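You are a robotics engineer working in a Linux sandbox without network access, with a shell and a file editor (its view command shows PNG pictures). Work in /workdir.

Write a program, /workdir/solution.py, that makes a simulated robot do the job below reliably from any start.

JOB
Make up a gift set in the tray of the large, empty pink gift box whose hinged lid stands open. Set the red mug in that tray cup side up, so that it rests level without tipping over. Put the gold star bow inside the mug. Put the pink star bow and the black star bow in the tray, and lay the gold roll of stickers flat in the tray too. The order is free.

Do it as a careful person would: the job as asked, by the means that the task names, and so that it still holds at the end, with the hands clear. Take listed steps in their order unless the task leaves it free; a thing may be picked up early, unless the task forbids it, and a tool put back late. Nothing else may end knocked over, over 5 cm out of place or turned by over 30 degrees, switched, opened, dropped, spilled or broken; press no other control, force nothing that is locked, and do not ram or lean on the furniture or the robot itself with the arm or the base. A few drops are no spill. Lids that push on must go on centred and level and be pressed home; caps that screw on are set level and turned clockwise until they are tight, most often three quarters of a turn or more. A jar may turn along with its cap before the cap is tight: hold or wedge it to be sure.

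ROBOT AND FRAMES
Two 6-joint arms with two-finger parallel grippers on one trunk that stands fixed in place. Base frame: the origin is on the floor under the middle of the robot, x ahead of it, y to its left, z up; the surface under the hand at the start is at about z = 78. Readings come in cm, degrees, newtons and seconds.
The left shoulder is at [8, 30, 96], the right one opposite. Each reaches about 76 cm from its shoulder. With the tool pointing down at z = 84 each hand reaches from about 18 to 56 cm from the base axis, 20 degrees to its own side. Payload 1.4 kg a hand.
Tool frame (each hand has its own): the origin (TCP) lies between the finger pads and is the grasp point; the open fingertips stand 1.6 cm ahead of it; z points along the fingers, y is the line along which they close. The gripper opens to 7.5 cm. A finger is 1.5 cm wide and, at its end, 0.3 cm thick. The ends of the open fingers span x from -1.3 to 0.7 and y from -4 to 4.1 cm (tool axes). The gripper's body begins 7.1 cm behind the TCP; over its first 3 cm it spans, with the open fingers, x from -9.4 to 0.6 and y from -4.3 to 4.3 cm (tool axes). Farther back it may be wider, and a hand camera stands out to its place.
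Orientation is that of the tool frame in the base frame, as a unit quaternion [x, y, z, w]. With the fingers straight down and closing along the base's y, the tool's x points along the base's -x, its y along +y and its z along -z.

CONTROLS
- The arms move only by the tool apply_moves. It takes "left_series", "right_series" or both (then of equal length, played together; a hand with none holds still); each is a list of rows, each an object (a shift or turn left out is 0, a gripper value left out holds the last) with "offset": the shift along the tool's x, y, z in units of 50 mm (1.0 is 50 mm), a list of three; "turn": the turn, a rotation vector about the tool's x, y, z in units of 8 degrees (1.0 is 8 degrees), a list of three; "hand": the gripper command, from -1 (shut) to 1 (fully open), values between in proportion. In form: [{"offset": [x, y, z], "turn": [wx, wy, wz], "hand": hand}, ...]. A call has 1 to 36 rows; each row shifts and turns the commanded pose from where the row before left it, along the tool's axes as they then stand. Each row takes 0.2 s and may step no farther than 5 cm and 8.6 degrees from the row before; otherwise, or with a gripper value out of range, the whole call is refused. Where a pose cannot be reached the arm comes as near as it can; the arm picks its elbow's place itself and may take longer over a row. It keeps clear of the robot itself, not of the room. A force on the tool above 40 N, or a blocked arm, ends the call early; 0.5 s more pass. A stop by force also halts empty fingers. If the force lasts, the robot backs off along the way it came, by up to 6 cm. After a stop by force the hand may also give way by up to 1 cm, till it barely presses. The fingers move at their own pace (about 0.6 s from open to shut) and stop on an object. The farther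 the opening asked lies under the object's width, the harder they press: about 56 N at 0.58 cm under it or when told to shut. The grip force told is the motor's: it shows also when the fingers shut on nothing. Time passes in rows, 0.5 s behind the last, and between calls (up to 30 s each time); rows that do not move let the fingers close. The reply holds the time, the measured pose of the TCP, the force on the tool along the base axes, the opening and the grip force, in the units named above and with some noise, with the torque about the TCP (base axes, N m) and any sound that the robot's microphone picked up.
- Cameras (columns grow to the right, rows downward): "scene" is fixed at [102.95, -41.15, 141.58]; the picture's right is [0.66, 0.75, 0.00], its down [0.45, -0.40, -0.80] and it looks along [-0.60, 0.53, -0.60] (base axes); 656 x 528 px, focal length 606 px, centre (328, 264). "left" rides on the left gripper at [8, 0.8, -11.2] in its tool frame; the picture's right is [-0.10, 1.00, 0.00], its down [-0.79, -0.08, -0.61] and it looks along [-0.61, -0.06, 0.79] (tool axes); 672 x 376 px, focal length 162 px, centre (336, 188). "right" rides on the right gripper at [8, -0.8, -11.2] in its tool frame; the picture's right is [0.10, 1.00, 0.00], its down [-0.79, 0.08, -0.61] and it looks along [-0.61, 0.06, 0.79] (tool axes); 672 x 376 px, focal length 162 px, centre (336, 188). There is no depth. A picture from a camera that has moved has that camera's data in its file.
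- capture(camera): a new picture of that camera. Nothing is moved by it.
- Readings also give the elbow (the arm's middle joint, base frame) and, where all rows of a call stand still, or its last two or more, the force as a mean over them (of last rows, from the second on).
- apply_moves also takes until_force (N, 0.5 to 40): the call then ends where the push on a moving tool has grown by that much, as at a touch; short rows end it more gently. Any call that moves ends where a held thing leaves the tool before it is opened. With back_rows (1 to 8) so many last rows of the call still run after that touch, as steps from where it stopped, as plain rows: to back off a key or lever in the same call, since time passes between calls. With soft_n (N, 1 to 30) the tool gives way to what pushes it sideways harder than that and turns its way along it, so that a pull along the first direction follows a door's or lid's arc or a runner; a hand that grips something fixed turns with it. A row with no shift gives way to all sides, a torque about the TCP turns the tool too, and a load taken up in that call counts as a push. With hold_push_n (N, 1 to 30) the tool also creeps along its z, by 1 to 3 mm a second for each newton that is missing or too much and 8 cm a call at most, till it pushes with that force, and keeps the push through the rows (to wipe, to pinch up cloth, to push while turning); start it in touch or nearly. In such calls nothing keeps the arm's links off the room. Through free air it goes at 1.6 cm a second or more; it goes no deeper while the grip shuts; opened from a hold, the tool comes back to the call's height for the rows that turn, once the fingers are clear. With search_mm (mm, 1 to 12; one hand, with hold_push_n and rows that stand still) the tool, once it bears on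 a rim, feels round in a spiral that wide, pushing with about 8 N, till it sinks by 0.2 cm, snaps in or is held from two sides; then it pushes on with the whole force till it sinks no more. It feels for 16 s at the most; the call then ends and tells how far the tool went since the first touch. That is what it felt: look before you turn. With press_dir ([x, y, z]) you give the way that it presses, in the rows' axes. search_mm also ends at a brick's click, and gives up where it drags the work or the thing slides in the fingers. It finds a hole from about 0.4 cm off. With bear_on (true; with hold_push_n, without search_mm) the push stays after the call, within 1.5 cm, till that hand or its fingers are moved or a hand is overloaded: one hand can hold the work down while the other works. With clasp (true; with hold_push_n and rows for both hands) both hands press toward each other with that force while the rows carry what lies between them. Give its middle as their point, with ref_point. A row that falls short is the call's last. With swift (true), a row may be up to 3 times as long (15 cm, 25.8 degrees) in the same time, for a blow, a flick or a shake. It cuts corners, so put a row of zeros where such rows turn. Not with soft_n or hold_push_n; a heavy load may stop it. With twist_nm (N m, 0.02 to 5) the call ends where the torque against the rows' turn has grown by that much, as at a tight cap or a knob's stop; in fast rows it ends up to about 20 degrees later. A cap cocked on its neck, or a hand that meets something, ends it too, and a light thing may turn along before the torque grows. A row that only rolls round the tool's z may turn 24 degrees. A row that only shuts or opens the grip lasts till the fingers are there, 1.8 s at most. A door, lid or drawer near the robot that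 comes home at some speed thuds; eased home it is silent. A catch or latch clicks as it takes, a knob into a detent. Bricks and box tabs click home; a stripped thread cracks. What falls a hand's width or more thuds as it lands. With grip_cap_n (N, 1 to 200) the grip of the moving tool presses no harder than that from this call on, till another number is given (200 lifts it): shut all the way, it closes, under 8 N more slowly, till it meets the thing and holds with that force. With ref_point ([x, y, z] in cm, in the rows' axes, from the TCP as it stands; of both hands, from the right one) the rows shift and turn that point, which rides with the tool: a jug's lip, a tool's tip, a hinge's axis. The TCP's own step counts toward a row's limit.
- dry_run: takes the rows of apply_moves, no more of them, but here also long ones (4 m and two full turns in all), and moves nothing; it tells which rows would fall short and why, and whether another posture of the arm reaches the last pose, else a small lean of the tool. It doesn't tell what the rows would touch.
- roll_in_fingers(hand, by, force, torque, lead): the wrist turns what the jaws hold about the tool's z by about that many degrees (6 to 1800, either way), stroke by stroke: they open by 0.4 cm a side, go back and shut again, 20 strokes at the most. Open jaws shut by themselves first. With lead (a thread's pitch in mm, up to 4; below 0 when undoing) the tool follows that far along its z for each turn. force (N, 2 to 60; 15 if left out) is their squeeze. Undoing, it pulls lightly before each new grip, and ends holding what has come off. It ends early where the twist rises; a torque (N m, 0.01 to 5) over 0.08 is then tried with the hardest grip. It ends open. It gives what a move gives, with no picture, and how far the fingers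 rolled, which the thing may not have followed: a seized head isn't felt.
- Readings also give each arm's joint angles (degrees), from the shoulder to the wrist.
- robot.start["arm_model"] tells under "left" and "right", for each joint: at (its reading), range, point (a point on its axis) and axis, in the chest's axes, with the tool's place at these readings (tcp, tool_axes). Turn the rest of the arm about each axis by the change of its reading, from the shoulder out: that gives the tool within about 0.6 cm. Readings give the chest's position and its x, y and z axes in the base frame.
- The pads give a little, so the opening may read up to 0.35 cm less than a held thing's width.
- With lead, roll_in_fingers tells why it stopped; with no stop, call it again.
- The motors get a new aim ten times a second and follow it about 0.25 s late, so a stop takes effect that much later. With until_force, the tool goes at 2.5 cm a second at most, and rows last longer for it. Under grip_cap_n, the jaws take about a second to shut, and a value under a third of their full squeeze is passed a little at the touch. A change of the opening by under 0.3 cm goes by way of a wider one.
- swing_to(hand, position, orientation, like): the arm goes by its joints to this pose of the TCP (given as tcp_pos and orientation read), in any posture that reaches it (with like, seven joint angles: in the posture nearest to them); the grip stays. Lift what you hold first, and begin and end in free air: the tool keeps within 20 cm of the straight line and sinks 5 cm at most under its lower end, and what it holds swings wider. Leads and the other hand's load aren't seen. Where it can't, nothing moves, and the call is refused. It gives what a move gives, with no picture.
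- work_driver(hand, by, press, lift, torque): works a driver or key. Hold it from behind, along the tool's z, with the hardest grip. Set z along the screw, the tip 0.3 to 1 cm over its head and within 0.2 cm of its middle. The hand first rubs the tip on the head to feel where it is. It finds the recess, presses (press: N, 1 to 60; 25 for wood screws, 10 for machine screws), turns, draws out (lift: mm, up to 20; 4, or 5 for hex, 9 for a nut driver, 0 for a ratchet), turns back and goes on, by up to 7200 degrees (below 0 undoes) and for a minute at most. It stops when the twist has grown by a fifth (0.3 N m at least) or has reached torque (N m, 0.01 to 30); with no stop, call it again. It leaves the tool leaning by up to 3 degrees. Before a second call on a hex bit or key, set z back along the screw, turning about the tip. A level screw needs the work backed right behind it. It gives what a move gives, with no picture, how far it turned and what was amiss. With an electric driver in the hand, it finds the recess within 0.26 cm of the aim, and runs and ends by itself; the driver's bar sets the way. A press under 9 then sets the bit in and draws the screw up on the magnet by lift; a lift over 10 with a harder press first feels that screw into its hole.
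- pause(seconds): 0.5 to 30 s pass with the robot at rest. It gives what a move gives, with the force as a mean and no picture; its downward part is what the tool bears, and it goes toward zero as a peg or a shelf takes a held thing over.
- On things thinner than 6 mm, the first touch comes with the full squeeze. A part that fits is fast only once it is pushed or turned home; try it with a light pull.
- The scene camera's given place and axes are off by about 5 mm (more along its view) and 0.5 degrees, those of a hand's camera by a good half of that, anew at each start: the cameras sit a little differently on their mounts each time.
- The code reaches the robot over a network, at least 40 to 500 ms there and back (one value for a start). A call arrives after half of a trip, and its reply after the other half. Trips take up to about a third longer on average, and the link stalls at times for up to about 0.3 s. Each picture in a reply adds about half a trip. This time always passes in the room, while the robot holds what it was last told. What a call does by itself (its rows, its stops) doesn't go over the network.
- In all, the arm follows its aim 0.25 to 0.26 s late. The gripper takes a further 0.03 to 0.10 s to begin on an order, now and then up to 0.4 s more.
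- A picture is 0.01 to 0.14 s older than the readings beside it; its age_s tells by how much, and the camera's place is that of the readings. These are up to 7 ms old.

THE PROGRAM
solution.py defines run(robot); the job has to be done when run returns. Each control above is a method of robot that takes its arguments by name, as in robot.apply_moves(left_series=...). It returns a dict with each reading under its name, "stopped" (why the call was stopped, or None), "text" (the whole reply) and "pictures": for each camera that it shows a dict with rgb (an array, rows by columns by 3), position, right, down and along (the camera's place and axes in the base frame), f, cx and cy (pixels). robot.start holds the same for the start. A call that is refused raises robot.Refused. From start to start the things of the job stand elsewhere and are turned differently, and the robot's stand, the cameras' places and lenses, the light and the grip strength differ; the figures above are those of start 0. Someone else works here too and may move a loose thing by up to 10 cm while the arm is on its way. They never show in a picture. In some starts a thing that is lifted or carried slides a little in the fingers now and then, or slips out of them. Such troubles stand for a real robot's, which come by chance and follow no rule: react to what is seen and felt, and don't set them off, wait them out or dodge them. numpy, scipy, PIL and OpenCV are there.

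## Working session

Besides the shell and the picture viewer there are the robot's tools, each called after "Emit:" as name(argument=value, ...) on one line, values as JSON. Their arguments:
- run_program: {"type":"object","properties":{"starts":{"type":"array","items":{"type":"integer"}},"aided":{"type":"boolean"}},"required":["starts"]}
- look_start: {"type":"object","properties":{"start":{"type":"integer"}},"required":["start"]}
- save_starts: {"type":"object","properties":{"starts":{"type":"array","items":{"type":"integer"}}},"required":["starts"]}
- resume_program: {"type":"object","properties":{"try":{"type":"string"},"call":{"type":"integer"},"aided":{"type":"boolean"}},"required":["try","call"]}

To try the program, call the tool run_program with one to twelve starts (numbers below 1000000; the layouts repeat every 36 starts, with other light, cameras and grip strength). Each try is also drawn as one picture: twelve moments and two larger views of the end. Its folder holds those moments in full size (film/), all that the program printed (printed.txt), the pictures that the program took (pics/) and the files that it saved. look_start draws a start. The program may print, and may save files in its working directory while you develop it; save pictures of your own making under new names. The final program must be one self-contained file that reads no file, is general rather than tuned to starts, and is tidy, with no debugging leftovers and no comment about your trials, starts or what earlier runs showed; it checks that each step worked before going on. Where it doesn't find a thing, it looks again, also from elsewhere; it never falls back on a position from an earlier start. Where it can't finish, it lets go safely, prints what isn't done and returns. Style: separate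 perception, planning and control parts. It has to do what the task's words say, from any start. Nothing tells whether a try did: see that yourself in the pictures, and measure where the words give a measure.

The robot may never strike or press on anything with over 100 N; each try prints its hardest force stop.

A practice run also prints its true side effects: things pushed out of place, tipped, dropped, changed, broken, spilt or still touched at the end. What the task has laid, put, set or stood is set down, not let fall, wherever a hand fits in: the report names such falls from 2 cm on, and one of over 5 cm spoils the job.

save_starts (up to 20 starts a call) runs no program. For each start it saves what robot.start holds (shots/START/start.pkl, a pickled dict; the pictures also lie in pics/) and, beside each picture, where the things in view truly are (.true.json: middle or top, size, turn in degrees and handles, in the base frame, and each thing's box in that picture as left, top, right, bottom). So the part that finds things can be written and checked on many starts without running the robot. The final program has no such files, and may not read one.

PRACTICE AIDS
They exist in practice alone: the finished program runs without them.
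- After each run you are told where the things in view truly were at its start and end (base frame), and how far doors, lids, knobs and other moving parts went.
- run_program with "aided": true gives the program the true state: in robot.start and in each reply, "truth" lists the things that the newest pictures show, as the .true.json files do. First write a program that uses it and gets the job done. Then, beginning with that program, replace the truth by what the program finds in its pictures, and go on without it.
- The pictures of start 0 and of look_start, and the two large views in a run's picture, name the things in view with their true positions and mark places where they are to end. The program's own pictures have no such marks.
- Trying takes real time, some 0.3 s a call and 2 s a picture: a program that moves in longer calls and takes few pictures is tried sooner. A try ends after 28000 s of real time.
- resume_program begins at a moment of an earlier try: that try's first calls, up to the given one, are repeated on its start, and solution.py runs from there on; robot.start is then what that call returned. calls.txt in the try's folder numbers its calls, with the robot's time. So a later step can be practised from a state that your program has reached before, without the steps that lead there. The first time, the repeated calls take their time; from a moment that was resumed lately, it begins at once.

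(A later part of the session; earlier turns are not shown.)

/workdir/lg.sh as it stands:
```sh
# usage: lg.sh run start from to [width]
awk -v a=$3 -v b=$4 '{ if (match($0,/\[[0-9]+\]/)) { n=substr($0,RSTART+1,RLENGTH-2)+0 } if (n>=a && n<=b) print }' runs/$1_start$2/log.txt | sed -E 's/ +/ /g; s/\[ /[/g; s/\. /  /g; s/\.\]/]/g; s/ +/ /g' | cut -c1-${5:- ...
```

```bash
cd /workdir && ./lg.sh 045 633 172 192 230
```

```text
LOOK [172] left True twist [-0.3 -1.1 1.9] shift [-0.85 -0.32 0.13] | gold r[74.6 -14 ] pink s[72 -20.6] black [73.1 -26.7] red mu[37 5.6] h3
 truth mug[36.8 5.9 82.7] star[72.3 -20.6 79.2] star[73.4 -26.7 79.2] seal[74.1 -14.2 79.8]
LOOK [173] scene None | gold r[74.6 -14 ] pink s[72 -20.6] black [73.1 -26.7] red mu[37 5.6] h3
 truth mug[36.8 5.9 82.7] star[72.3 -20.6 79.2] star[73.4 -26.7 79.2] seal[74.1 -14.2 79.8]
 [174] t264.2 l rows 20 at [31.47 55.22 97.08] [44 21 -0] lag [0.02 -0.23 0.08] [-0.2 -0.8 0.9 -0.6 -0.3 -0.5] F [-5 -5 -3] w 2.41 g 0.0 
PICK red mug right [49 60 0] rim -1 -> tray [69.24 -7.59 78.3 ] cost 5.5
 [176] t266.1 r rows 1 at [31.36 -55.4 97.02] [-45 20 -0] lag [-0.1 0.06 0.02] [0.1 -0.2 0.2 0 -0.2 -0 ] F [-2 2 -1] w 3.22 g 0.1 
 [177] t271.3 r rows 21 at [39.42 2.44 91.82] [49 60 -0] lag [0.09 -0.17 0.32] [-0.2 -0.5 -0.2 0.6 -0.1 -0.1] F [-1 -1 2] w 3.22 g 0.1 
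LOOK [179] right True twist [-3.6 -2 0.6] shift [-1 0.3 1.17] | gold r[74.6 -14 ] pink s[72 -20.6] black [73.1 -26.7] red mu[36.8 6.2] h3
 truth mug[36.8 5.9 82.7] star[72.3 -20.6 79.2] star[73.4 -26.7 79.2] seal[74.1 -14.2 79.8]
 [180] t273.6 r rows 1 at [39.41 3.23 90.4 ] [50 60 -1] lag [0.21 -0.04 0.5 ] [-0.1 -0.5 -0.3 0.3 -0.2 0.2] F [1 -1 3] w 3.22 g 0.0 
LOOK [181] right True twist [-3.5 -2.2 0.7] shift [-0.84 0.42 1.11] | gold r[74.6 -14 ] pink s[72 -20.6] black [73.1 -26.7] red mu[37 6.4] h2
 truth mug[36.8 5.9 82.7]<tool [6.6 3.9 3.8]> star[72.3 -20.6 79.2] star[73.4 -26.7 79.2] seal[74.1 -14.2 79.8]
 [182] t275.3 r rows 1 at [39.25 3.35 90.05] [50 60 -1] lag [0.14 -0.02 0.42] [-0.1 -0.5 -0.1 0.1 -0.1 0.1] F [-3 -3 -0] w 3.22 g 0.0 
 settled 1 err [0.13 0.07 0.03] rot 0.6
 [183] t276.1 r rows 1 at [39.38 3.46 89.15] [50 60 -1] lag [0.19 0.1 0.52] [0 -0.5 -0.5 0.6 -0.2 0.2] F [0 -1 2] w 3.22 g 0.0 
 [184] t277.0 r rows 1 at [39.37 3.41 88.1 ] [50 60 -1] lag [0.18 0.05 0.47] [-0.1 -0.5 -0.5 0.6 -0 0.1] F [1 -1 2] w 3.22 g 0.1 
 [185] t277.8 r rows 1 at [39.32 3.43 87.01] [50 60 -1] lag [0.13 0.07 0.36] [-0 -0.4 -0.3 0.4 -0.1 0.1] F [-0 2 3] w 3.22 g 0.1 
 lowered 3 err [0.06 -0.01 0.11] rot 0.6
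 [186] t278.8 r rows 1 at [39.28 3.55 87.1 ] [50 60 -1] lag [0.09 0.19 0.45] [0 -0.4 -0.3 0.3 0.2 -0.1] F [-2 -1 3] w 0.75 g 52.4 
 [187] t279.6 r rows 1 at [39.28 3.55 87.11] [50 60 -1] lag [0.09 0.19 0.46] [0 -0.4 -0.3 0.3 0.2 -0.1] F [1 0 1] w 0.75 g 52.6 
 [188] t281.3 r rows 5 at [38.97 3.12 89.38] [49 58 -1] lag [-0.31 -0.43 -0.69] [-0 0.2 0.2 1.2 -0.3 0.1] F [-1 0 -6] w 0.74 g 52.1 
 [189] t282.3 r rows 2 at [39.74 3.73 95.87] [50 63 -2] lag [0.54 0.47 1.87] [0.1 -1.3 -0.9 -0.7 -0.3 -0 ] F [1 3 -2] w 0.0 g 39.6 
PRINT Setback: the red mug slipped out
RECOVER ['red mug'] set()
LOOK [190] scene None | gold r[74.6 -14 ] pink s[72 -20.6] black [73.1 -26.7] h2
 truth mug[42.9 10.7 81.3]tilt87 star[72.3 -20.6 79.2] star[73.4 -26.7 79.2] seal[74.1 -14.2 79.8]
SEARCH ['red mug'] set()
 [191] t284.9 r rows 21 at [39.72 3.77 95.85] [50 63 -2] lag [8.26 59.23 -1.15] [87 -4.4 27.7 -65.7 6.2 3.4] F [0 0 0] w 0.0 g 39.7 stopped in row 1 (right hand): the held thing left the tool; the commanded pose is now the measure
PRINT Setback: the right arm was stopped: stopped in row 1 (right hand): the held thing left the tool; the commanded pose is now the measured one
LOOK [192] scene None | gold r[74.6 -14 ] pink s[72 -20.6] black [73.1 -26.7] h2
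 truth mug[42.9 10.7 81.1]tilt89 star[72.3 -20.6 79.2] star[73.4 -26.7 79.2] seal[74.1 -14.2 79.8]
```

```bash
cd /workdir && cat src/p4_control.py
```

```text
# ======================================================================================
# Control
# ======================================================================================

ROW_SHIFT, ROW_TURN, ROWS_PER_CALL = 5.0, 8.0, 36   # the units and the limit of apply_moves
FREE_PACE, LADEN_PACE, FINE_PACE = 4.0, 2.5, 1.2    # cm a row
TURN_PACE, BEND_PACE = 6.5, 5.0                     # degrees a row, of the tool and of the elbow
EASY_BEND = 50.0                                    # under which the hand strays unless the elbow goes slower
LEAST_LEVER = 7.0                                   # damps corrections that the joints have little lever for
MUG_SAG = 0.00062                                   # radians that a joint gives for each cm of the mug's lever


class Setback(Exception):
    """A step did not go as planned."""


class Arm:
    """Moves one hand to true poses, as far as its calibration knows them."""

    def __init__(self, robot, side):
        self.robot, self.side = robot, side
        self._take(robot.start)
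        self.aim = self.command = self.read   # the command is the aim, raised against the sag of a load
        self.adrift = False                   # whether the robot's own commanded pose may differ from ours
        self.clenched = self.bears_mug = False
        self.told_mount = self.read.inverse() @ camera_pose(robot.start["pictures"][side])
        self.calibration = Calibration(side, self.told_mount)
        self.mount_fitted = False
        self.bearing_looks = 0

    @property
    def pose(self):
        return self.calibration.true(self.read)

    def holds(self, name):
        low, high = HANDLING[name].widths
        return self.clenched and low < self.opening < high

    def view(self, picture=None):
        """What the hand's camera sees, with the gripper masked."""
        view = View(picture or self.robot.capture(camera=self.side)["pictures"][self.side])
        self.read = view.eye @ self.told_mount.inverse()
        if not self.mount_fitted and self.opening > FULL_OPENING - 0.2:
            mount = fit_mount(view, self.read, self.opening)
            if mount is not None:
                self.calibration.mount, self.mount_fitted = mount, True
        view.eye = self.pose @ self.calibration.mount
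        view.block_gripper(self.pose, self.opening, 2 if self.mount_fitted else 6)
        return view

    def follow(self, path, pace):
        """Runs along a dense path through free air."""
        if self.adrift:
            self._anchor()
        path = self.calibration.read(path)
        corners = [self.aim]
        for k in range(len(path.p)):
            if k == len(path.p) - 1 or self._steps(corners[-1], path[k + 1], pace) > 1:
                corners.append(path[k])
        self._run(corners[1:], pace)
        self._anchor()

    def go(self, target, pace=LADEN_PACE, slack=0.0):
        """Goes straight to a pose, unless it is within `slack` of it as seen from above."""
        if apart(target.p, self.pose.p) >= slack:
            self._run([self.calibration.read(target)], pace)

    def settle(self, target, tolerance=0.15):
        """Takes out what friction and sag leave between the hand and a pose close by."""
        for _ in range(4):
            error = target.p - self.pose.p
            if length(error * (1.0, 1.0, 0.3)) < tolerance:
                return
            self._nudge(error * (1.0, 1.0, 0.7))

    def lower(self, target):
        """Goes down to a pose in short steps, stopping where it meets something; tells the height left."""
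        friction = 0.7 + 0.02 * apart(target.p, SWING_AXIS[self.side]) + 0.5 * self.bears_mug
        most_lag = max(friction, self.read.p[2] - self.aim.p[2] + 1.1)
        for _ in range(20):
            error = target.p - self.pose.p
            if error[2] > -0.12 or self.read.p[2] - self.aim.p[2] > most_lag:
                break
            self._nudge(at_height(0.7 * error * (np.abs(error) > 0.08), 0.0), min(-error[2], 1.0))
        return self.pose.p[2] - target.p[2]

    def rest_mug(self):
        """Stops bearing the mug's weight, so that the ground takes it."""
        self.bears_mug = False
        self._run([Pose(at_height(self.aim.p, self.read.p[2] - 0.6), self.aim.R)], FINE_PACE / 2)

    def open(self, width, force=200.0):
        self.clenched = False
        self._call([{"hand": 2 * width / FULL_OPENING - 1}], grip_cap_n=force)

    def shut(self, force):
        self.clenched = True
        self._call([{"hand": -1.0}], grip_cap_n=force)
        for _ in range(3):
            before = self.opening
            self._call([{}])
            if abs(self.opening - before) < 0.08:
                return

    def _nudge(self, shift, drop=0.0):
        """Shifts the aim by the three big joints alone, which does not stir up the wrist's friction, and lowers it."""
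        joints = inverse_kinematics(self.side, self.aim)[0]
        axes = np.array([UP, *[heading(joints[0] + 90.0)] * 2])
        sweeps = np.cross(axes, self.aim.p - [SWING_AXIS[self.side], *arm_points(self.side, joints)[:2]])
        turns = np.linalg.solve(sweeps @ sweeps.T + LEAST_LEVER ** 2 * np.eye(3), sweeps @ shift)
        tipping = from_vector(np.degrees(turns @ axes))
        self._run([Pose(self.aim.p + turns @ sweeps - drop * UP, tipping @ self.aim.R)], FINE_PACE)

    def _steps(self, first, last, pace):
        """How many rows a short way should take."""
        before, after = (inverse_kinematics(self.side, pose)[0][..., 2] - ELBOW_STRAIGHT for pose in (first, last))
        bend_pace = BEND_PACE * np.clip(before * after / EASY_BEND ** 2, 0.1, 1.0)
        spin = length(to_vector(np.swapaxes(first.R, -1, -2) @ last.R))
        return np.max([length(last.p - first.p) / pace, spin / TURN_PACE, np.abs(after - before) / bend_pace], 0)

    def _split(self, first, last, pace):
        """The shift and the turn of each row of a straight way."""
        shift, spin = last.p - first.p, to_vector(first.R.T @ last.R)
        shares = np.linspace(0.0, 1.0, 25)
        line = Pose(first.p + np.outer(shares, shift), first.R @ from_vector(np.outer(shares, spin)))
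        steps = np.r_[0.0, np.cumsum(self._steps(line[:-1], line[1:], pace))]
        count = max(int(np.ceil(steps[-1] - 0.05)), 1)
        ends = np.interp(np.linspace(0.0, steps[-1], count + 1), steps, shares)
        return [(share * shift, share * spin) for share in np.diff(ends)]

    def _command_for(self, aim):
        """The pose to ask for: raised against the mug's weight, and within reach."""
        if self.bears_mug:
            levers = aim.p - arm_points(self.side, inverse_kinematics(self.side, aim)[0])[:3]
            lifts = MUG_SAG * np.cross(levers, UP)
            aim = Pose(aim.p + np.cross(lifts, levers).sum(0), from_vector(np.degrees(lifts.sum(0))) @ aim.R)
        return within_reach(self.side, aim)

    def _anchor(self):
        """Makes the robot's commanded pose and ours the same again."""
        orientation = Rotation.from_matrix(self.command.R).as_quat().tolist()
        try:
            self._take(self.robot.swing_to(hand=self.side, position=self.command.p.tolist(),
                                           orientation=orientation, like=self.joints))
            self.adrift = False
        except self.robot.Refused:
            self.adrift = True

    def _run(self, aims, pace):
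        rows, last = [], self.command
        for corner in map(self._command_for, aims):
            for shift, spin in self._split(last, corner, pace):
                rows.append({"offset": (shift @ last.R / ROW_SHIFT).tolist(), "turn": (spin / ROW_TURN).tolist()})
                last = Pose(last.p + shift, last.R @ from_vector(spin))
        self.aim, self.command = aims[-1], last
        for first in range(0, len(rows), ROWS_PER_CALL):
            if not self._call(rows[first:first + ROWS_PER_CALL]):
                break

    def _call(self, rows, **options):
        """Sends rows; tells whether all were within reach."""
        try:
            reply = self.robot.apply_moves(**{f"{self.side}_series": rows}, **options)
            self._take(reply)
            trouble, short = reply["stopped"], any("out of reach" in key for key in reply)
        except self.robot.Refused as refusal:
            trouble, short = str(refusal), True
        if trouble or short:
            self.bears_mug &= self.holds(MUG)
            self.aim, self.command, self.adrift = self.read, self._command_for(self.read), True
        if trouble:
            raise Setback(f"the {self.side} arm was stopped: {trouble}")
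        return not short

    def _take(self, reply):
        side = self.side
        self.read = Pose(np.array(reply[f"{side}_tcp_pos"], float),
                         Rotation.from_quat(reply[f"{side}_orientation"]).as_matrix())
        self.joints = list(reply[f"{side}_joint angles"])
        self.opening = reply[f"{side}_grip_width"]
```

```bash
cd /workdir && ls runs | wc -l; ls runs | cut -c1-3 | sort | uniq -c | tr '\n' ' '; echo; grep -l "slipped out\|left the tool\|has slid" runs/*/printed.txt | while read f; do echo "$f: $(grep "slipped out\|left the tool\|has slid\|Not done\|made up" $f | cut -c1-70 | sed 's/Setback: //' | tr '\n' '|')"; done | sed 's/runs\///; s/\/printed.txt//' | cut -c1-220
```

```text
214
      1 003       1 004       3 005       1 006       1 007       1 008       3 009       2 010       1 011       3 012       6 013       1 014       1 015       6 016       6 017       8 018       6 019      10 020       2 026       3 027       8 028       4 029       1 030       8 031       8 032      10 033      10 034      12 035      12 036      12 037      12 038      12 039      12 040       1 041       1 042       1 043      12 044      12 045 
016_start21: the left arm was stopped: stopped in row 8 (left hand): the h|The gift set is made up.|
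016_start4: the gold star bow slipped out|The gift set is made up.|
027_start147: the right arm was stopped: stopped in row 4 (right hand): the|Not done: gold star bow, red mug|
028_start186: the right arm was stopped: stopped in row 1 (right hand): the|The gift set is made up.|
033_start262: the left arm was stopped: stopped in row 2 (left hand): the h|The gift set is made up.|
033_start267: the right arm was stopped: stopped in row 9 (right hand): the|Not done: red mug|
034_start309: the right arm was stopped: stopped in row 7 (right hand): the|The gift set is made up.|
035_start341: the red mug has slid in the fingers|The gift set is made up.|
036_start410: the red mug slipped out|The gift set is made up.|
038_start428: the red mug slipped out|The gift set is made up.|
038_start433: the red mug slipped out|The gift set is made up.|
040_start471: the right arm was stopped: stopped in row 8 (right hand): the|The gift set is made up.|
045_start633: the red mug slipped out|the right arm was stopped: stopped in row 1 (right hand): the|Not done: red mug|
```

```bash
cd /workdir && cat src/p3_planning.py
```

```text
# ======================================================================================
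# Planning
# ======================================================================================

@dataclass(frozen=True)
class Handling:
    """How the fingers take a thing."""
    tip_height: float   # of the fingertips over the thing's foot
    approach: float     # opening on the way down
    widths: tuple       # openings that tell that it is held
    release: float      # opening to let go
    force: float
    slant: float        # how far off level it may be set down


HANDLING = {
    MUG: Handling(7.0, 3.2, (0.15, 1.8), 2.4, 200.0, 0.0),
    ROLL: Handling(0.9, FULL_OPENING, (5.7, 6.8), FULL_OPENING, 30.0, 15.0),
    **{bow: Handling(0.4, FULL_OPENING, (4.2, 5.5), 6.0, 25.0, 30.0) for bow in BOWS},
}
FINGERTIPS = np.array([[-0.9, 0.0, 1.6], [0.6, 0.0, 1.6]])
TILTS = np.array([-15.0, 0, 10, 20, 25, 30, 35, 40, 45, 50, 55, 60, 65, 70, 75])
YAWS = np.array([-90.0, -60, -40, -20, 0, 20, 40, 60, 90])
TRAVEL_Z = 91.5
TRAIL = 2.5   # by which the hand may hang under its aim while it rises or draws back
MUG_SLANT = 9.0   # from which the mug rights itself, if it has swung in the fingers and cannot be set down level
STOP_COST = 1.5
ROOMY = 8.0
# Heights over the tray's floor at which a small thing may be let go where the hand cannot get lower, and their costs.
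DROPS, DROP_COSTS = (0.0, 1.0, 1.65, 3.0), (0.0, 0.9, 2.2, 16.0)


@dataclass
class Grip:
    """A thing in the fingers."""
    name: str
    side: str
    pose: Pose   # of the thing, in the tool frame
    rim: int     # which side of the mug is pinched

    def spheres(self):
        kind = KINDS[self.name]
        rings = [at_height((kind.radius - 0.9) * RIM[::9], z) for z in np.arange(0.9, kind.height, 3.8)]
        return np.column_stack([self.pose.outward(np.vstack(rings)), np.full(8 * len(rings), 0.9)])


@dataclass
class Move:
    """One hand takes one thing to a place in the tray, on the table or over the mug."""
    name: str
    side: str
    axes: np.ndarray   # of the tool as it takes the thing
    rim: int
    goal: str
    wish: Pose         # of the thing as it is set down
    cost: float


# ---- Room and reach ------------------------------------------------------------------

def room(world, points, ignore=()):
    """The distance from points to the nearest thing, wall or part of the robot's stand, up to ROOMY."""
    posts = POSTS + [(pose.p, KINDS[name].radius, pose.p[2] + KINDS[name].height)
                     for name, pose in world.things.items() if name not in ignore]
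    if MUG in world.things and "handle" not in ignore:
        bearings = world.handle_bearings()
        bearings = bearings[np.unique(np.linspace(0, len(bearings) - 1, 8).astype(int))]
        on_handle = world.things[MUG].outward(handle_points(bearings)[:, :4].reshape(-1, 3))
        posts += [(point, 0.6, point[2] + 0.6) for point in on_handle]
    flat = points.reshape(-1, 3)
    x, y, z = np.ascontiguousarray(flat.T, np.float32)
    distance = np.full(len(flat), ROOMY)

    def near(low, high):
        low, high = np.float32(low - ROOMY), np.float32(high + ROOMY)
        return np.flatnonzero((z < high[2]) & (x > low[0]) & (x < high[0]) & (y > low[1]) & (y < high[1]))

    for frame, half in world.slabs():
        extent = np.abs(frame.R) @ half
        index = near(frame.p - extent, frame.p + extent)
        distance[index] = np.minimum(distance[index], slab_distance(flat[index], frame, half))
    for foot, radius, top in posts:
        index = near(foot - radius, at_height(foot + radius, top))
        distance[index] = np.minimum(distance[index], post_distance(flat[index], foot, radius, top))
    return distance.reshape(points.shape[:-1])


def clearance(world, poses, spheres, ignore=()):
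    """The least gap round spheres that ride on the tool. The table counts for those behind the fingers."""
    centres = poses.outward(spheres[:, :3])
    gap = room(world, centres, ignore)
    gap = np.where(spheres[:, 2] < -5.0, np.minimum(gap, centres[..., 2] - TABLE_Z - 0.3), gap)
    return (gap - spheres[:, 3]).min(-1)


def gap_cost(gap):
    return np.where(gap < 0.1, np.inf, 3.0 * ramp(gap, 2.2, 0.4) ** 2 + 20.0 * ramp(gap, 0.5, 0.1))


def reach_cost(calibration, poses):
    joints, spare = inverse_kinematics(calibration.side, calibration.read(poses))
    margin = np.minimum(joints - JOINT_LOW, JOINT_HIGH - joints).min(-1)
    cost = 1.5 * ramp(spare, 3.2, 0.6) ** 2 + 5.0 * ramp(spare, 0.8, LEAST_SPARE) + ramp(margin, 10.0, 0.0) ** 2
    return np.where((spare < LEAST_SPARE) | (margin < 0.0), np.inf, cost)


# ---- Poses at a thing ----------------------------------------------------------------

def rim_sides(name):
    return np.array([1, -1] if name == MUG else [0])


def rim_depths():
    """For each of TILTS, how deep the fingers can straddle the mug's wall before the inner one meets the rim."""
    z = np.linspace(FINGER[0, 0], -4.0, 57)
    edges = np.vstack([np.column_stack([np.interp(-z, -FINGER[:, 0], FINGER[:, k]), 0 * z, z]) for k in (1, 2)])
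    ahead, _, height = np.moveaxis(tool_axes(0.0, TILTS) @ (edges - GRIP_POINT).T, 1, 0)
    return np.where(np.abs(ahead) > 2.6, height - height.min(1, keepdims=True), np.inf).min(1)


RIM_DEPTHS = rim_depths()


def tip_height(name, axes):
    """Of the fingertips over the foot of a thing that they hold."""
    if name != MUG:
        return HANDLING[name].tip_height
    tilt = np.degrees(np.arctan2(-axes[..., 2, 0], -axes[..., 2, 2]))
    return np.maximum(HANDLING[MUG].tip_height, KINDS[MUG].height - np.interp(tilt, TILTS, RIM_DEPTHS))


def grasp_pose(name, foot, axes, rim):
    """The tool with these axes about a thing that stands on `foot`; the mug is pinched at its rim."""
    beside = (KINDS[MUG].radius - MUG_WALL / 2) * np.asarray(rim)[..., None] * axes[..., 1]
    height = foot[..., 2] + tip_height(name, axes) - (axes[..., 2, :] @ FINGERTIPS.T).min(-1)
    return Pose(at_height(foot + beside - axes @ GRIP_POINT, height), axes)


def first_grip(name, side, tool, pose, rim):
    """The grip on a thing that stands at `pose`, once the pads have squared it between them."""
    held = Pose(tool.p, tool_axes(*tool_angles(tool.R)[:2])).inverse() @ pose
    held.p[1] = -rim * (KINDS[MUG].radius - MUG_WALL / 2)
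    return Grip(name, side, held, rim)


def setting_pose(world, grip, foot, axes):
    """The tool with these axes where the held thing's foot is at `foot`, or as low as the ground allows."""
    kind = KINDS[grip.name]
    lowest = (np.vstack([grip.pose.outward(kind.radius * RIM), FINGERTIPS]) @ axes[2]).min()
    height = max(foot[2] - axes[2] @ grip.pose.p, world.on_ground(foot)[2] - lowest)
    return Pose(at_height(foot - axes @ grip.pose.outward(UP * min(kind.height / 2, 1.5)), height), axes)


def levelled(axes, grip):
    """The nearest axes of the tool at which the held thing is upright."""
    up = axes @ grip.pose.R[:, 2]
    return from_vector(unit(np.cross(up, UP)) * np.degrees(np.arccos(np.clip(up[2], -1, 1)))) @ axes


def hover(name, pose):
    """Straight over a grasp, with the fingertips just clear of the thing's top."""
    return pose.shifted(UP * (KINDS[name].height - tip_height(name, pose.R) + 1.3))


def above(world, calibration, name, poses, feet):
    """Where the tool comes down from: high enough to look, and to lift a thing over the tray's wall.

    Near the end of the arm's reach, that is a little closer to the shoulder for small things.
    """
    rise = np.where(world.in_tray(feet) & (feet[..., 2] < TABLE_Z + 2), BOX_HEIGHT + 1.8, 3.0)
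    tops = Pose(at_height(poses.p, np.maximum(poses.p[..., 2] + rise, TRAVEL_Z)), poses.R)
    if name == MUG:
        return tops
    joints, spare = inverse_kinematics(calibration.side, calibration.read(tops))
    pull = np.clip(3.0 - spare, 0.0, 0.3 * (tops.p[..., 2] - poses.p[..., 2]))
    return tops.shifted(-pull[..., None] * heading(joints[..., 0]))


def rate_poses(world, calibration, name, feet, opening, ignore):
    """The cost of having the tool at a thing on each of `feet`, indexed [foot, yaw, tilt, rim side].

    The tool's yaw is counted from the arm's own bearing to the thing.
    """
    side, rims = calibration.side, rim_sides(name)
    cost = np.full((len(feet), len(YAWS), len(TILTS), len(rims)), np.inf)
    farthest = 52.0 + 26.0 * np.sin(np.radians(TILTS)) * np.cos(np.radians(YAWS[:, None])) + 3.0 * (name == MUG)
    index = np.nonzero((apart(feet, SWING_AXIS[side])[:, None, None, None] < farthest[..., None]) & (cost > 0))
    feet, yaw, tilt = feet[index[0]], YAWS[index[1]], TILTS[index[2]]
    poses = grasp_pose(name, feet, tool_axes(bearing(feet - SWING_AXIS[side]) + yaw, tilt), rims[index[3]])
    total = ((tilt - 20) / 40) ** 2 + 0.6 * (yaw / 60) ** 2
    if name == MUG:
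        total += np.where(world.in_tray(feet), 4.0, 1.5) * (np.maximum(2.2 - RIM_DEPTHS[index[2]], 0.0) / 1.1) ** 3
    tops = above(world, calibration, name, poses, feet)
    total += np.maximum(reach_cost(calibration, poses), reach_cost(calibration, tops))
    alive = np.isfinite(total)
    total[alive] += gap_cost(clearance(world, poses[alive], gripper_spheres(opening), ignore))
    alive = np.isfinite(total) & ~world.in_tray(feet) & (feet[:, 2] < TABLE_Z + 2)
    if name != MUG and alive.any():
        swept = grid((-1.0, 0.5), np.linspace(-1, 1, 17) * (FULL_OPENING / 2 + 0.4), (1.4,))
        swept = swept[np.abs(swept[:, 1]) > KINDS[name].radius]
        total[alive] += 2.0 * world.clutter_at(poses[alive].outward(swept)).mean(-1)
    cost[index] = total
    return cost


def grasp_cost(world, calibration, name, pose):
    gap = clearance(world, pose, gripper_spheres(HANDLING[name].approach), (name,))
    return reach_cost(calibration, pose) + gap_cost(gap)


def option_axes(side, foot, yaw, tilt):
    """The tool's axes for indices of `rate_poses`."""
    return tool_axes(bearing(foot - SWING_AXIS[side]) + YAWS[yaw], TILTS[tilt])


def slanted(name, held):
    """The costs of holding a thing at each tilt, if it need not stay quite level."""
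    slant = np.abs(TILTS - TILTS[:, None]) / (HANDLING[name].slant + 1.0)
    return (held[:, :, None] + np.where(slant > 1, np.inf, slant ** 2)[..., None]).min(1)


def only(shape, *index):
    """Costs that allow just one choice."""
    costs = np.full(shape, np.inf)
    costs[index] = 0.0
    return costs


class Places:
    """The ways in which one hand can take a thing from each of several spots, or set it down there.

    Costs of its standing are indexed [spot, turn] and costs of its being held [turn, tilt, rim side];
    the turn of a held thing counts from the tool's yaw. Only the mug, with its handle, has more than one turn.
    """

    def __init__(self, world, calibration, name, spots, goal=None):
        self.name, self.side, self.spots = name, calibration.side, spots
        self.turns = np.arange(len(RIM) if name == MUG else 1)
        self.yaws = self.turn_of(bearing(spots - SWING_AXIS[self.side])[:, None] + YAWS)
        self.standing = np.zeros((len(spots), len(self.turns)))
        self.holding = np.zeros((len(self.turns), 1, len(rim_sides(name))))
        if goal is None:
            self.cost = rate_poses(world, calibration, name, spots, HANDLING[name].approach, (name,))
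            axes = tool_axes(bearing(spots[0] - SWING_AXIS[self.side]) + YAWS[:, None], TILTS)
            for missed in world.missed_axes(name):
                self.cost += 5.0 * ramp((axes * missed).sum((-2, -1)), 2.5, 3.0)[..., None]
            return
        ignore = (name, MUG, "handle") if MUG in (name, goal) else (name,)
        self.cost = rate_poses(world, calibration, name, spots, HANDLING[name].release, ignore)
        if goal != MUG:
            gap = room(world, spots + UP, ignore) - KINDS[name].radius
            drop = np.interp(spots[:, 2] - world.on_ground(spots)[:, 2], DROPS, DROP_COSTS)
            self.standing += (gap_cost(gap - 0.2) + drop)[:, None]
        if name == MUG:
            handles = bearing(RIM)[:, None] + world.handle_bearings()
            gaps = room(world, spots[:, None, None] + handle_points(bearing(RIM))[:, [2, 3, 5]], ignore).min(-1)
            self.standing += gap_cost(gaps[:, self.turn_of(handles)].min(-1) - 1.0)
            from_pinch = np.abs(wrap(handles[..., None] - 90.0 * rim_sides(name))).min(1)
            self.holding += np.where(from_pinch < 50.0, np.inf, 0.0)[:, None] if goal == TABLE else 0.0

    def turn_of(self, degrees):
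        return np.rint(np.asarray(degrees) * len(RIM) / 360.0).astype(int) % len(self.turns)

    def to_hand(self, standing):
        """The least costs of being held, given those of standing here."""
        turns = (self.turns + self.yaws[..., None]) % len(self.turns)
        ways = np.take_along_axis((standing + self.standing)[:, None], turns, 2)
        return (ways[..., None, None] + self.cost[:, :, None]).min((0, 1))

    def from_hand(self, held):
        """The least costs of standing here, given those of being held."""
        ways = held[(self.turns - self.yaws[..., None]) % len(self.turns)]
        return (ways + self.cost[:, :, None]).min((1, 3, 4)) + self.standing

    def hand_spheres(self, spot):
        """The room that the hand takes at these spots, in its best pose there."""
        yaw, tilt, rim = np.unravel_index(self.cost[spot].reshape(len(spot), -1).argmin(1), self.cost.shape[1:])
        feet, spheres = self.spots[spot], gripper_spheres(HANDLING[self.name].release)
        poses = grasp_pose(self.name, feet, option_axes(self.side, feet, yaw, tilt), rim_sides(self.name)[rim])
        return np.dstack([poses.outward(spheres[:, :3]), np.tile(spheres[:, 3], (len(spot), 1))])


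# ---- Choosing moves ------------------------------------------------------------------

def goal_spots(world, name, goal):
    """Places for a thing's foot: over the mug's mouth, on the tray's floor or on bare table."""
    radius = KINDS[name].radius
    if goal == MUG:
        return world.things[MUG].outward(UP * (KINDS[MUG].height + 0.5))[None]
    if goal == TRAY:
        limits = BOX_HALF - BOX_WALL - radius - 0.9
        spots = grid(*(np.linspace(-limit, limit, int(limit / 0.7) + 1) for limit in limits))
        spots = world.box.outward(at_height(spots, TRAY_FLOOR))
        far = from_shoulders(spots) > 57.0
        return np.vstack([spots] + [spots[far] + drop * UP for drop in DROPS[1:] if name != MUG])
    spots = at_height(grid(np.arange(24.0, 66.0, 3.0), np.arange(-51.0, 52.0, 3.0)), TABLE_Z)
    size = 2 * int((radius + 2.0) / CELL) + 1
    near = cv2.dilate(world.clutter, cv2.getStructuringElement(cv2.MORPH_ELLIPSE, (size, size)))
    free = (world.clutter_at(spots, near) < 0.3) & world.surely_table(spots) & ~world.in_tray(spots)
    return spots[free & (room(world, spots + UP, (name,)) > radius + 2.0)]


class Routes:
    """The best ways of bringing a thing to each spot where it may end.

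    A way is one move, or more with stops on the table, where the hand or the grip changes.
    """

    def __init__(self, world, calibrations, name, stop_cost):
        self.name, self.thing = name, world.things[name]
        self.goal = MUG if name == GOLD_BOW else TRAY
        spots, stops = goal_spots(world, name, self.goal), goal_spots(world, name, TABLE)
        self.picks = [Places(world, calibration, name, self.thing.p[None]) for calibration in calibrations]
        self.ends = [Places(world, calibration, name, spots, self.goal) for calibration in calibrations]
        start = only(self.picks[0].standing.shape, 0, self.picks[0].turn_of(bearing(self.thing.R[:, 0])))
        held = [slanted(name, pick.to_hand(start)) for pick in self.picks]
        totals = [self._arrive(self.ends, held).min(-1)]
        if len(stops) and totals[0].min() > 0.5 + stop_cost:
            self.halts = [Places(world, calibration, name, stops, TABLE) for calibration in calibrations]
            self.first_stop = self._arrive(self.halts, held).min(0)
            for _ in range(2):
                standing = self._arrive(self.halts, held).min(0) + stop_cost
                held = [slanted(name, halt.to_hand(standing) + halt.holding) for halt in self.halts]
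                totals.append(self._arrive(self.ends, held).min(-1))
        totals = np.vstack(totals)
        order = np.argsort(totals.min(0))[:300]
        self.index = order[np.isfinite(totals.min(0)[order])]
        self.spots, self.costs = spots[self.index], totals.min(0)[self.index]
        self.stops, self.hands = np.divmod(totals.argmin(0)[self.index], len(calibrations))

    @staticmethod
    def _arrive(places, held):
        return np.array([place.from_hand(costs) for place, costs in zip(places, held)])

    def hand_spheres(self):
        return np.array([end.hand_spheres(self.index) for end in self.ends])[self.hands, np.arange(len(self.index))]

    def first_move(self, choice):
        """The move that begins the way to one of the spots."""
        name, goal, places = self.name, self.goal, self.ends
        ahead = only(places[0].standing.shape, self.index[choice])
        for _ in range(self.stops[choice]):
            held = [slanted(name, place.to_hand(ahead)) + halt.holding for place, halt in zip(places, self.halts)]
            goal, places, ahead = TABLE, self.halts, self._arrive(self.halts, held).min(0)
        if goal == TABLE:
            ahead = only(ahead.shape, *np.unravel_index((self.first_stop + ahead).argmin(), ahead.shape))
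        spot, facing = np.unravel_index(ahead.argmin(), ahead.shape)
        now = self.picks[0].turn_of(bearing(self.thing.R[:, 0]))
        costs = np.array([pick.cost[0] + slanted(name, place.to_hand(ahead))[(now - pick.yaws[0]) % len(pick.turns)]
                          for pick, place in zip(self.picks, places)])
        hand, yaw, tilt, rim = np.unravel_index(costs.argmin(), costs.shape)
        side = self.picks[hand].side
        return Move(name, side, option_axes(side, self.thing.p, yaw, tilt), rim_sides(name)[rim], goal,
                    Pose(places[hand].spots[spot], turn(2, bearing(RIM[facing]))), self.costs[choice])


def share_tray(routes):
    """Gives each thing, in the order of their coming, a spot of its own; returns the move for the first."""
    chosen, totals = np.zeros((1, 0), int), np.zeros(1)
    for count, route in enumerate(routes):
        hands = route.hand_spheres()
        cost = totals[:, None] + route.costs + 0.05 * route.costs ** 2
        for k, other in enumerate(routes[:count]):
            kind, taken = KINDS[other.name], np.unique(chosen[:, k])
            crowding = np.zeros((len(other.spots), len(route.spots)))
            for index, foot in zip(taken, other.spots[taken]):
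                between = apart(foot, route.spots) - KINDS[route.name].radius - kind.radius - 0.5
                beside = post_distance(hands[..., :3], foot, kind.radius, TABLE_Z + TRAY_FLOOR + kind.height)
                crowding[index] = gap_cost(np.minimum(between, (beside - hands[..., 3]).min(1) - 0.3))
            cost += np.minimum(crowding, 60.0)[chosen[:, k]]
        best = np.argsort(cost, axis=None)[:20000]
        earlier, spot = np.unravel_index(best, cost.shape)
        chosen, totals = np.column_stack([chosen[earlier], spot]), cost.ravel()[best]
    return routes[0].first_move(chosen[0, 0])


def hemmed_in(world, calibrations, name):
    """Whether a thing would be much easier to take with the others gone."""
    foot, opening = world.things[name].p[None], HANDLING[name].approach
    now, alone = (min(rate_poses(world, calibration, name, foot, opening, ignore).min() for calibration in calibrations)
                  for ignore in ((name,), (*KINDS, "handle") if name != MUG else tuple(KINDS)))
    return now > alone + 2.0


def plan_move(world, calibrations):
    """The next move, with the things taken in their order as far as they can be moved well; or None."""
    names, routes = [name for name in world.undone() if name in world.things], []
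    for name in sorted(names, key=lambda name: hemmed_in(world, calibrations, name)):
        if name == GOLD_BOW and (routes or MUG not in world.things):
            continue
        route = Routes(world, calibrations, name, STOP_COST * 3 ** world.stops_made[name])
        if len(route.spots) and name == GOLD_BOW:
            return route.first_move(0)
        if len(route.spots):
            routes.append(route)
    return share_tray(routes) if routes else None


def plan_landing(world, calibration, grip, tool, goal, wish):
    """The foot's place and the tool's pose for setting down what is held, near the pose `wish`; or None."""
    name, spots = grip.name, goal_spots(world, grip.name, goal)
    if goal != MUG and wish is not None:
        spots = np.vstack([wish.p, spots])
    if not len(spots):
        return None
    places = Places(world, calibration, name, spots, goal)
    level = levelled(tool.R, grip)
    level_yaw, level_tilt, _ = tool_angles(level)
    yaws = bearing(spots - SWING_AXIS[places.side])[:, None] + YAWS
    facing = bearing(level @ grip.pose.R[:, 0]) - level_yaw + yaws
    cost = np.take_along_axis(places.standing, places.turn_of(facing), 1)
    if wish is None:
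        cost += 0.1 * apart(spots, tool.p)[:, None]
    else:
        cost += 2.0 * length(spots - wish.p)[:, None]
        if name == MUG and goal == TABLE:
            cost += (wrap(facing - bearing(wish.R[:, 0])) / 15.0) ** 2
    if name == MUG:
        tilts = np.clip(level_tilt, TILTS - 2.5, TILTS + 2.5)
        slants = np.where(np.abs(tilts - level_tilt) > MUG_SLANT, np.inf, np.abs(tilts - level_tilt))
    else:
        tilts = TILTS
        slants = slanted(name, only((1, len(TILTS), 1), 0, np.abs(TILTS - level_tilt).argmin()))[0, :, 0]
    cost = cost[..., None] + slants + places.cost[..., list(rim_sides(name)).index(grip.rim)]
    spot, yaw, tilt = np.unravel_index(cost.argmin(), cost.shape)
    if not np.isfinite(cost[spot, yaw, tilt]):
        return None
    return spots[spot], setting_pose(world, grip, spots[spot], tool_axes(yaws[spot, yaw], tilts[tilt]))


# ---- Ways through the air ------------------------------------------------------------

def within_reach(side, poses):
    """The poses, drawn toward the shoulder as far as is needed to reach them."""
    for _ in range(3):
        joints, spare = inverse_kinematics(side, poses)
        poses = poses.shifted(heading(joints[..., 0]) * np.minimum(spare - LEAST_SPARE - 0.01, 0.0)[..., None])
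    return poses


def plan_travel(world, calibration, start, goal, spheres):
    """A way from one raised pose to another that swings round the shoulder and rises as it must; or None.

    It keeps its distance also where the hand hangs under it, and all the more the farther it is from its ends.
    """
    side, axis = calibration.side, SWING_AXIS[calibration.side]
    ends = []
    for pose in (start, goal):
        swing, (yaw, tilt, bank) = bearing(pose.p - axis), tool_angles(pose.R)
        ends.append([swing, apart(pose.p, axis), pose.p[2], wrap(yaw - swing), tilt, bank])
    progress = np.linspace(0.0, 1.0, 61)
    best, best_cost = None, np.inf
    for height, ease, pull in grid((0.0, 95.0, 98.0, 101.0), (0.1, 0.35), (0.0, 6.0, -6.0)):
        middle = np.minimum(ramp(progress, 0.0, ease), ramp(progress, 1.0, 1.0 - ease))
        along = ramp(progress, 0.1, 0.9) if height and ease < 0.2 else progress
        swing, radius, z, yaw, tilt, bank = (ends[0] + along[:, None] * np.subtract(ends[1], ends[0])).T
        z = z + middle * np.maximum(height - z, 0.0)
        radius = radius - pull * np.sin(np.pi * along)
        path = Pose(at_height(axis + radius[:, None] * heading(swing), z), tool_axes(swing + yaw, tilt, bank))
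        read = within_reach(side, calibration.read(path))
        path = Pose(read.p + calibration.shift, path.R)
        gap, low = (clearance(world, path.shifted(-drop * UP), spheres, (world.held,)) for drop in (0.0, TRAIL))
        if gap.min() < min(0.5, gap[0] - 0.1, gap[-1] - 0.1):
            continue
        gap = np.minimum(gap, low)
        wanted = np.minimum(gap[0] + 0.3 * apart(path.p, start.p), gap[-1] + 0.3 * apart(path.p, goal.p))
        cost = (10.0 * (np.minimum(wanted, 2.0) - gap).max() + 10.0 * (ramp(gap, 3.0, 0.0) ** 2).mean()
                + np.minimum(reach_cost(calibration, path[4:-4]), 20.0).mean()
                + 0.02 * length(np.diff(path.p, axis=0)).sum())
        if cost < best_cost:
            best, best_cost = path, cost
    return best


def plan_journey(world, calibration, start, goal, spheres):
    """One free way to a raised pose, or two by way of a pose high in front of the shoulder; or none."""
    path = plan_travel(world, calibration, start, goal, spheres)
    if path is not None:
        return [path]
    via = raised_pose(calibration.side, 0.0, 36.0, 0.0, tool_angles(start.R)[1]).shifted(4.0 * UP)
    paths = [plan_travel(world, calibration, *ends, spheres) for ends in ((start, via), (via, goal))]
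    return [] if any(path is None for path in paths) else paths


def outward(side, swing):
    """A swing counted away from the robot's middle, as a bearing."""
    return swing if side == "left" else -swing


def raised_pose(side, swing, radius, yaw, tilt):
    """The hand well over all things, at a bearing and a distance from its shoulder."""
    return Pose(at_height(SWING_AXIS[side] + radius * heading(swing), 97.0), tool_axes(swing + yaw, tilt))


def plan_viewpoint(world, calibration, point, most_slant):
    """The cost and the pose of having the hand's camera look down on a point.

    For a far point the hand is rolled, so that the long side of the picture reaches back under it.
    """
    swing = bearing(point - SWING_AXIS[calibration.side])
    ahead, z, yaw, tilt, roll = grid(np.arange(-24.0, 1.0, 2.0), np.arange(92.0, 117.0, 4.0), YAWS, TILTS,
                                     (-90.0, 0.0, 90.0)).T
    axes = tool_axes(swing + yaw, tilt) @ turn(2, roll)
    places = point + ahead[:, None] * heading(swing) - axes @ calibration.mount.p
    poses = Pose(at_height(places, z), axes)
    eyes = poses @ calibration.mount
    sight = point - eyes.p
    right, down, along = np.einsum("nij,ni->jn", eyes.R, sight)
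    in_view = (np.abs(right) < 1.55 * along) & (np.abs(down + 0.58 * along) < 0.33 * along)
    slant = np.degrees(np.arctan2(length(sight[:, :2]), -sight[:, 2]))
    cost = (slant / 12) ** 2 + ((sight[:, 2] + 22.0) / 10) ** 2 + (right / np.maximum(along, 1.0)) ** 2
    cost[~in_view | (slant > most_slant)] = np.inf
    cost += reach_cost(calibration, poses) + 0.5 * (yaw / 60) ** 2 + np.abs(roll) / 90
    alive = np.isfinite(cost)
    if alive.any():
        cost[alive] += gap_cost(clearance(world, poses[alive], gripper_spheres(FULL_OPENING)) - 2.0)
    return cost.min(), poses[cost.argmin()]
```

```bash
cd /workdir && cat lifts.py | head -40; for r in 016_start21 028_start186 033_start262 033_start267 034_start309 035_start341 036_start410 038_start428 038_start433 040_start471; do echo "== $r"; grep -n "slipped out\|left the tool\|has slid" runs/$r/log.txt | head -1 | cut -d: -f1 | while read n; do head -$n runs/$r/log.txt | grep "^PICK" | tail -1 | cut -c1-90; head -$n runs/$r/log.txt | grep " rows " | tail -4 | sed -E 's/ +/ /g; s/\[ /[/g; s/\. /  /g; s/\.\]/]/g; s/ +/ /g' | sed -E 's/lag (\[[^]]*\]) \[[^]]*\]/lag \1/' | cut -c1-130; tail -n +$n runs/$r/log.txt | grep truth | head -1 | sed -E 's/ +/ /g' | cut -c1-110; done; done
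```

```text
import glob,re,os,sys
import numpy as np
rows=[]
for d in sorted(glob.glob('runs/03[2-9]_start*')+glob.glob('runs/04*_start*')):
    f=d+'/log.txt'
    if not os.path.exists(f): continue
    L=open(f).read().split('\n')
    for i,l in enumerate(L):
        if l.startswith('PICK red mug'):
            j=i+1; low=None; calls=[]; tr=None
            while j<len(L) and not L[j].startswith(('SET','PICK','RECOVER')):
                if L[j].strip().startswith('lowered'): low=L[j]; calls=[]
                m=re.match(r'\s+\[(\d+)\] t\S+ (.) rows (\d+) at \[([^\]]*)\] \[([^\]]*)\] lag \[([^\]]*)\].* w (\S+) g (\S+)',L[j])
                if m and low: calls.append(m)
                if 'truth' in L[j] and not low:
                    mm=re.search(r'mug\[([^\]]*)\]',L[j]); e=re.search(r'red mu\[([^\]]*)\]',L[j-1])
                    if mm and e: tr=np.array(mm.group(1).split(),float)[:2]-np.array(e.group(1).split(),float)
                j+=1
            if not calls: continue
            sh=[c for c in calls if c.group(3)=='1']; lf=[c for c in calls if c.group(3)!='1']
            if not lf: continue
            ang=np.array(sh[-1].group(5).split(),float); p=np.array(sh[-1].group(4).split(),float)
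            a=np.radians(ang[0]); 
            t='' if tr is None else '%5.1f %5.1f'%(tr@[np.cos(a),np.sin(a)],tr@[-np.sin(a),np.cos(a)])
            tip=p[2]-1.6*np.cos(np.radians(ang[1]))-0.9*np.sin(np.radians(ang[1]))
            rows.append((ang[1],f"{d[5:]} {l.split()[3][0]} rim{l.split('rim')[1].split()[0]:>2} tilt {ang[1]:3.0f} depth {87.5-tip:.1f} err {t} w {sh[-1].group(7):5} g {sh[-1].group(8)} -> {' '.join(c.group(7) for c in lf):10} {'' if L[j].startswith('SET') else L[j-1][14:60]}"))
for _,r in sorted(rows):
    if _>=44: print(r)
== 016_start21
PICK red mug left [-49.  75.  -0.] rim 1 -> tray [70.47 -3.33 78.3 ] cost 7.8
 [165] t203.2 l rows 1 at [69.15 22.81 87.68] [-52 76 3] lag [0.14 0.17 0.94] F [-2 1 2] w 0.49 g 51.9 
 [166] t205.1 l rows 6 at [69.25 22.78 89.24] [-45 75 -4] lag [0.1 -0.03 -0.55] F [10 1 -6] w 0.34 g 52.5 
 [167] t205.9 l rows 1 at [69.33 22.89 91.17] [-45 75 -3] lag [0.17 0 -0.33] F [2 -1 -5] w 0.33 g 52.0 
 [170] t210.4 l rows 8 at [55.03 33.53 94.3 ] [-4 73 1] lag [1.82 -0.17 2.38] F [-5 0 0] w 0.0 g 40.1 stopped in row 8 (left hand)
 truth mug[64.4 25.7 82.7] star[ 73.2 -26.7 79.2] star[ 70.7 -20.9 79.2] seal[ 72.2 -14.2 79.8]
== 028_start186
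PICK black star bow right [66. 40.  0.] rim 0 -> tray [ 73.   -22.94  78.3 ] cost 2.2
 [182] t302.2 r rows 1 at [26.28 14.58 81.33] [66 40 -0] lag [0.02 0.19 0.59] F [-1 -0 3] w 7.47 g 0.0 
 [183] t303.3 r rows 1 at [26.21 14.48 80.32] [66 40 -0] lag [-0.05 0.16 0.58] F [-0 1 3] w 7.47 g 0.1 
 [184] t304.3 r rows 1 at [26.23 14.54 80.25] [66 40 -0] lag [-0.03 0.22 0.65] F [-0 0 2] w 7.47 g 0.0 
 [185] t306.8 r rows 1 at [26.27 14.5 80.07] [66 39 0] lag [0.01 0.18 0.47] F [0 2 2] w 3.26 g 0.0 stopped in row 1 (right hand): 
 truth mug[58.3 19.5 82.7] star[ 64.6 -22.8 79.2] star[29.6 20.2 78.9] seal[ 63.8 -13.4 79.8]
== 033_start262
PICK red mug left [14. 45. -0.] rim -1 -> tray [60.54  6.25 78.3 ] cost 0.9
 [152] t247.9 l rows 1 at [50.01 20.1 86.26] [13 45 0] lag [0.17 0.02 0.45] F [-1 0 3] w 0.78 g 54.8 
 [153] t248.8 l rows 1 at [50.01 20.1 86.26] [13 45 0] lag [0.17 0.02 0.45] F [-0 0 3] w 0.78 g 55.1 
 [154] t250.8 l rows 6 at [50.91 19.57 91.53] [15 47 -2] lag [0.9 -0.53 1.47] F [-1 0 -1] w 0.01 g 38.5 
 [155] t251.7 l rows 2 at [51.09 19.61 92.35] [16 48 -3] lag [1.06 -0.44 -1.65] F [-1 1 1] w 0.01 g 39.4 stopped in row 2 (left ha
 truth mug[52.8 21.8 82.7] star[ 72.7 -10.9 79.2] star[ 61. -12.5 79.2] seal[62.4 -3.3 79.8]
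== 033_start267
PICK red mug right [26. 55. -0.] rim -1 -> tray [ 70.97 -53.84  78.3 ] cost 5.1
 [255] t380.7 r rows 1 at [60.68 -27.47 87.25] [26 55 0] lag [0.18 0.14 0.72] F [0 0 3] w 0.74 g 58.3 
 [256] t382.6 r rows 6 at [60.54 -27.47 90.14] [26 54 1] lag [-0.14 0 -0.34] F [-2 0 -6] w 0.73 g 57.7 
 [257] t383.8 r rows 2 at [60.55 -27.52 93.77] [26 54 1] lag [-0.13 -0 -0.23] F [0 1 -6] w 0.73 g 58.1 
 [259] t387.6 r rows 29 at [59.98 -36.38 103.37] [3 58 -1] lag [-8.22 19.97 7.26] F [3 -1 1] w 0.0 g 44.5 stopped in row 9 (right 
 truth mug[ 58.6 -51.6 81.1]tilt89 star[ 53. -65.4 80.6]tilt90 star[ 73.6 -36.6 79.2] star[ 77.2 -30.6 79.2] s
== 034_start309
PICK red mug right [68. 60.  0.] rim -1 -> tray [70.1  -6.85 78.3 ] cost 5.2
 [196] t253.9 r rows 1 at [48.39 9.16 87.63] [68 60 -0] lag [0.05 0.15 0.83] F [-0 0 2] w 0.66 g 52.1 
 [197] t255.7 r rows 6 at [48.31 9.01 90.13] [67 59 1] lag [-0.08 -0.15 -0.46] F [5 4 -5] w 0.63 g 52.0 
 [198] t256.7 r rows 2 at [48.24 9.15 93.53] [67 59 0] lag [0.06 -0.33 -0.47] F [-2 -1 -6] w 0.63 g 52.5 
 [200] t259.7 r rows 29 at [50.44 4.67 103.3 ] [57 63 -3] lag [-19.04 15.22 6.95] F [-6 -3 -2] w 0.0 g 39.9 stopped in row 7 (righ
 truth mug[48.2 9.5 82.7] star[ 73.9 -26. 79.2] star[ 69.5 -21.3 79.2] seal[ 73.2 -14.7 79.8]
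== 035_start341
PICK red mug left [-26.  50.   0.] rim -1 -> table [45. 12. 78.] cost 7.5
 [152] t196.4 l rows 1 at [66.13 20 86.31] [-26 50 0] lag [0.13 0.15 0.85] F [-9 0 1] w 3.23 g 0.1 
 [153] t197.4 l rows 1 at [66.15 19.93 86.27] [-26 50 -0] lag [0.15 0.08 0.81] F [-4 0 3] w 0.91 g 50.0 
 [154] t198.2 l rows 1 at [66.15 19.92 86.27] [-26 50 -0] lag [0.15 0.07 0.81] F [-4 -0 2] w 0.9 g 49.3 
 [155] t200.2 l rows 7 at [66.04 19.7 89.94] [-25 49 -2] lag [-0.11 -0.22 0.13] F [12 -0 -4] w 0.47 g 48.6 
 truth mug[68. 22.5 82.7] star[ 73.5 -11.8 79.2] star[ 72.4 -19. 79.2] seal[ 71.9 -26.7 79.8]
== 036_start410
PICK red mug left [ 1. 65. -0.] rim 1 -> table [39.  6. 78.] cost 8.8
 [154] t236.8 l rows 1 at [74.88 9.86 86.92] [1 64 -0] lag [0.14 -0.02 0.54] F [-1 -0 2] w 3.21 g 0.0 
 [155] t237.8 l rows 1 at [74.87 9.61 87.11] [1 65 -0] lag [0.13 -0.27 0.73] F [-9 3 1] w 0.83 g 50.2 
 [156] t238.6 l rows 1 at [74.88 9.61 87.12] [1 65 -0] lag [0.14 -0.27 0.74] F [-7 3 1] w 0.83 g 50.2 
 [157] t240.6 l rows 7 at [75.73 9.46 93.64] [4 69 -3] lag [0.85 -0.15 3.83] F [-12 5 -2] w 0.03 g 36.2 
 truth mug[74.3 6.7 82.7] star[ 64.2 -28.5 79.2] star[ 67.6 -16. 79.2] seal[68.3 -8. 79.8]
== 038_start428
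PICK red mug left [21. 55. -0.] rim -1 -> tray [61.7  -4.56 78.3 ] cost 2.4
 [143] t231.5 l rows 1 at [59.38 27.53 86.96] [22 55 -0] lag [0.25 -0.25 0.76] F [3 -0 2] w 3.24 g 0.0 
 [144] t232.7 l rows 1 at [59.36 27.69 86.91] [22 55 -0] lag [0.23 -0.09 0.71] F [-1 0 2] w 0.78 g 57.1 
 [145] t233.5 l rows 1 at [59.36 27.68 86.92] [22 55 -0] lag [0.23 -0.1 0.72] F [-1 -1 2] w 0.78 g 57.1 
 [146] t235.3 l rows 6 at [59.92 27.58 91.91] [23 57 -2] lag [0.56 -0.1 1.76] F [-5 1 -2] w 0.0 g 43.7 
 truth mug[58.9 29.8 82.7] star[62.6 5.1 79.2] star[ 61.8 -13.1 79.2] seal[ 70.9 -13. 79.8]
== 038_start433
PICK red mug left [-16.  45.   0.] rim 1 -> table [51.  9. 78.] cost 3.4
 [165] t268.7 l rows 1 at [66.79 16 86.21] [-16 45 -0] lag [0.09 0.36 0.73] F [-2 2 2] w 3.19 g 0.1 
 [166] t269.8 l rows 1 at [66.83 15.92 86.26] [-17 45 -0] lag [0.13 0.28 0.78] F [-2 1 2] w 0.72 g 55.2 
 [167] t270.7 l rows 1 at [66.84 15.92 86.26] [-17 45 -0] lag [0.14 0.28 0.78] F [-1 1 2] w 0.72 g 54.9 
 [168] t272.8 l rows 7 at [67.29 16.12 91.56] [-17 46 1] lag [0.45 0.2 1.5 ] F [1 -0 -3] w 0.0 g 42.4 
 truth mug[66.3 16.8 82.8] star[ 63.2 -10. 79.2] star[ 61. -18.5 79.2] seal[ 59.5 -27.5 79.8]
== 040_start471
PICK red mug right [75. 55. -0.] rim -1 -> tray [69.65 -7.09 78.3 ] cost 4.8
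 [179] t251.8 r rows 1 at [42.08 16.59 87.28] [75 55 0] lag [0.13 0.09 0.75] F [-0 -0 2] w 0.6 g 56.0 
 [180] t254.1 r rows 7 at [42.21 16.31 90.23] [74 54 0] lag [0.13 -0.28 -0.28] F [-2 -2 -5] w 0.6 g 55.6 
 [181] t255.1 r rows 2 at [42.23 16.42 93.59] [74 54 0] lag [0.11 -0.34 -0.41] F [0 -1 -6] w 0.6 g 55.9 
 [183] t258.1 r rows 30 at [46.4 10.9 103.49] [61 58 -1] lag [-22.62 21.69 7.4 ] F [1 0 1] w 0.01 g 39.6 stopped in row 8 (right h
 truth mug[49.5 16.5 82.7] star[ 70.7 -20.4 79.2] star[ 74.8 -26.5 79.2] seal[ 74.5 -14. 79.8]
```

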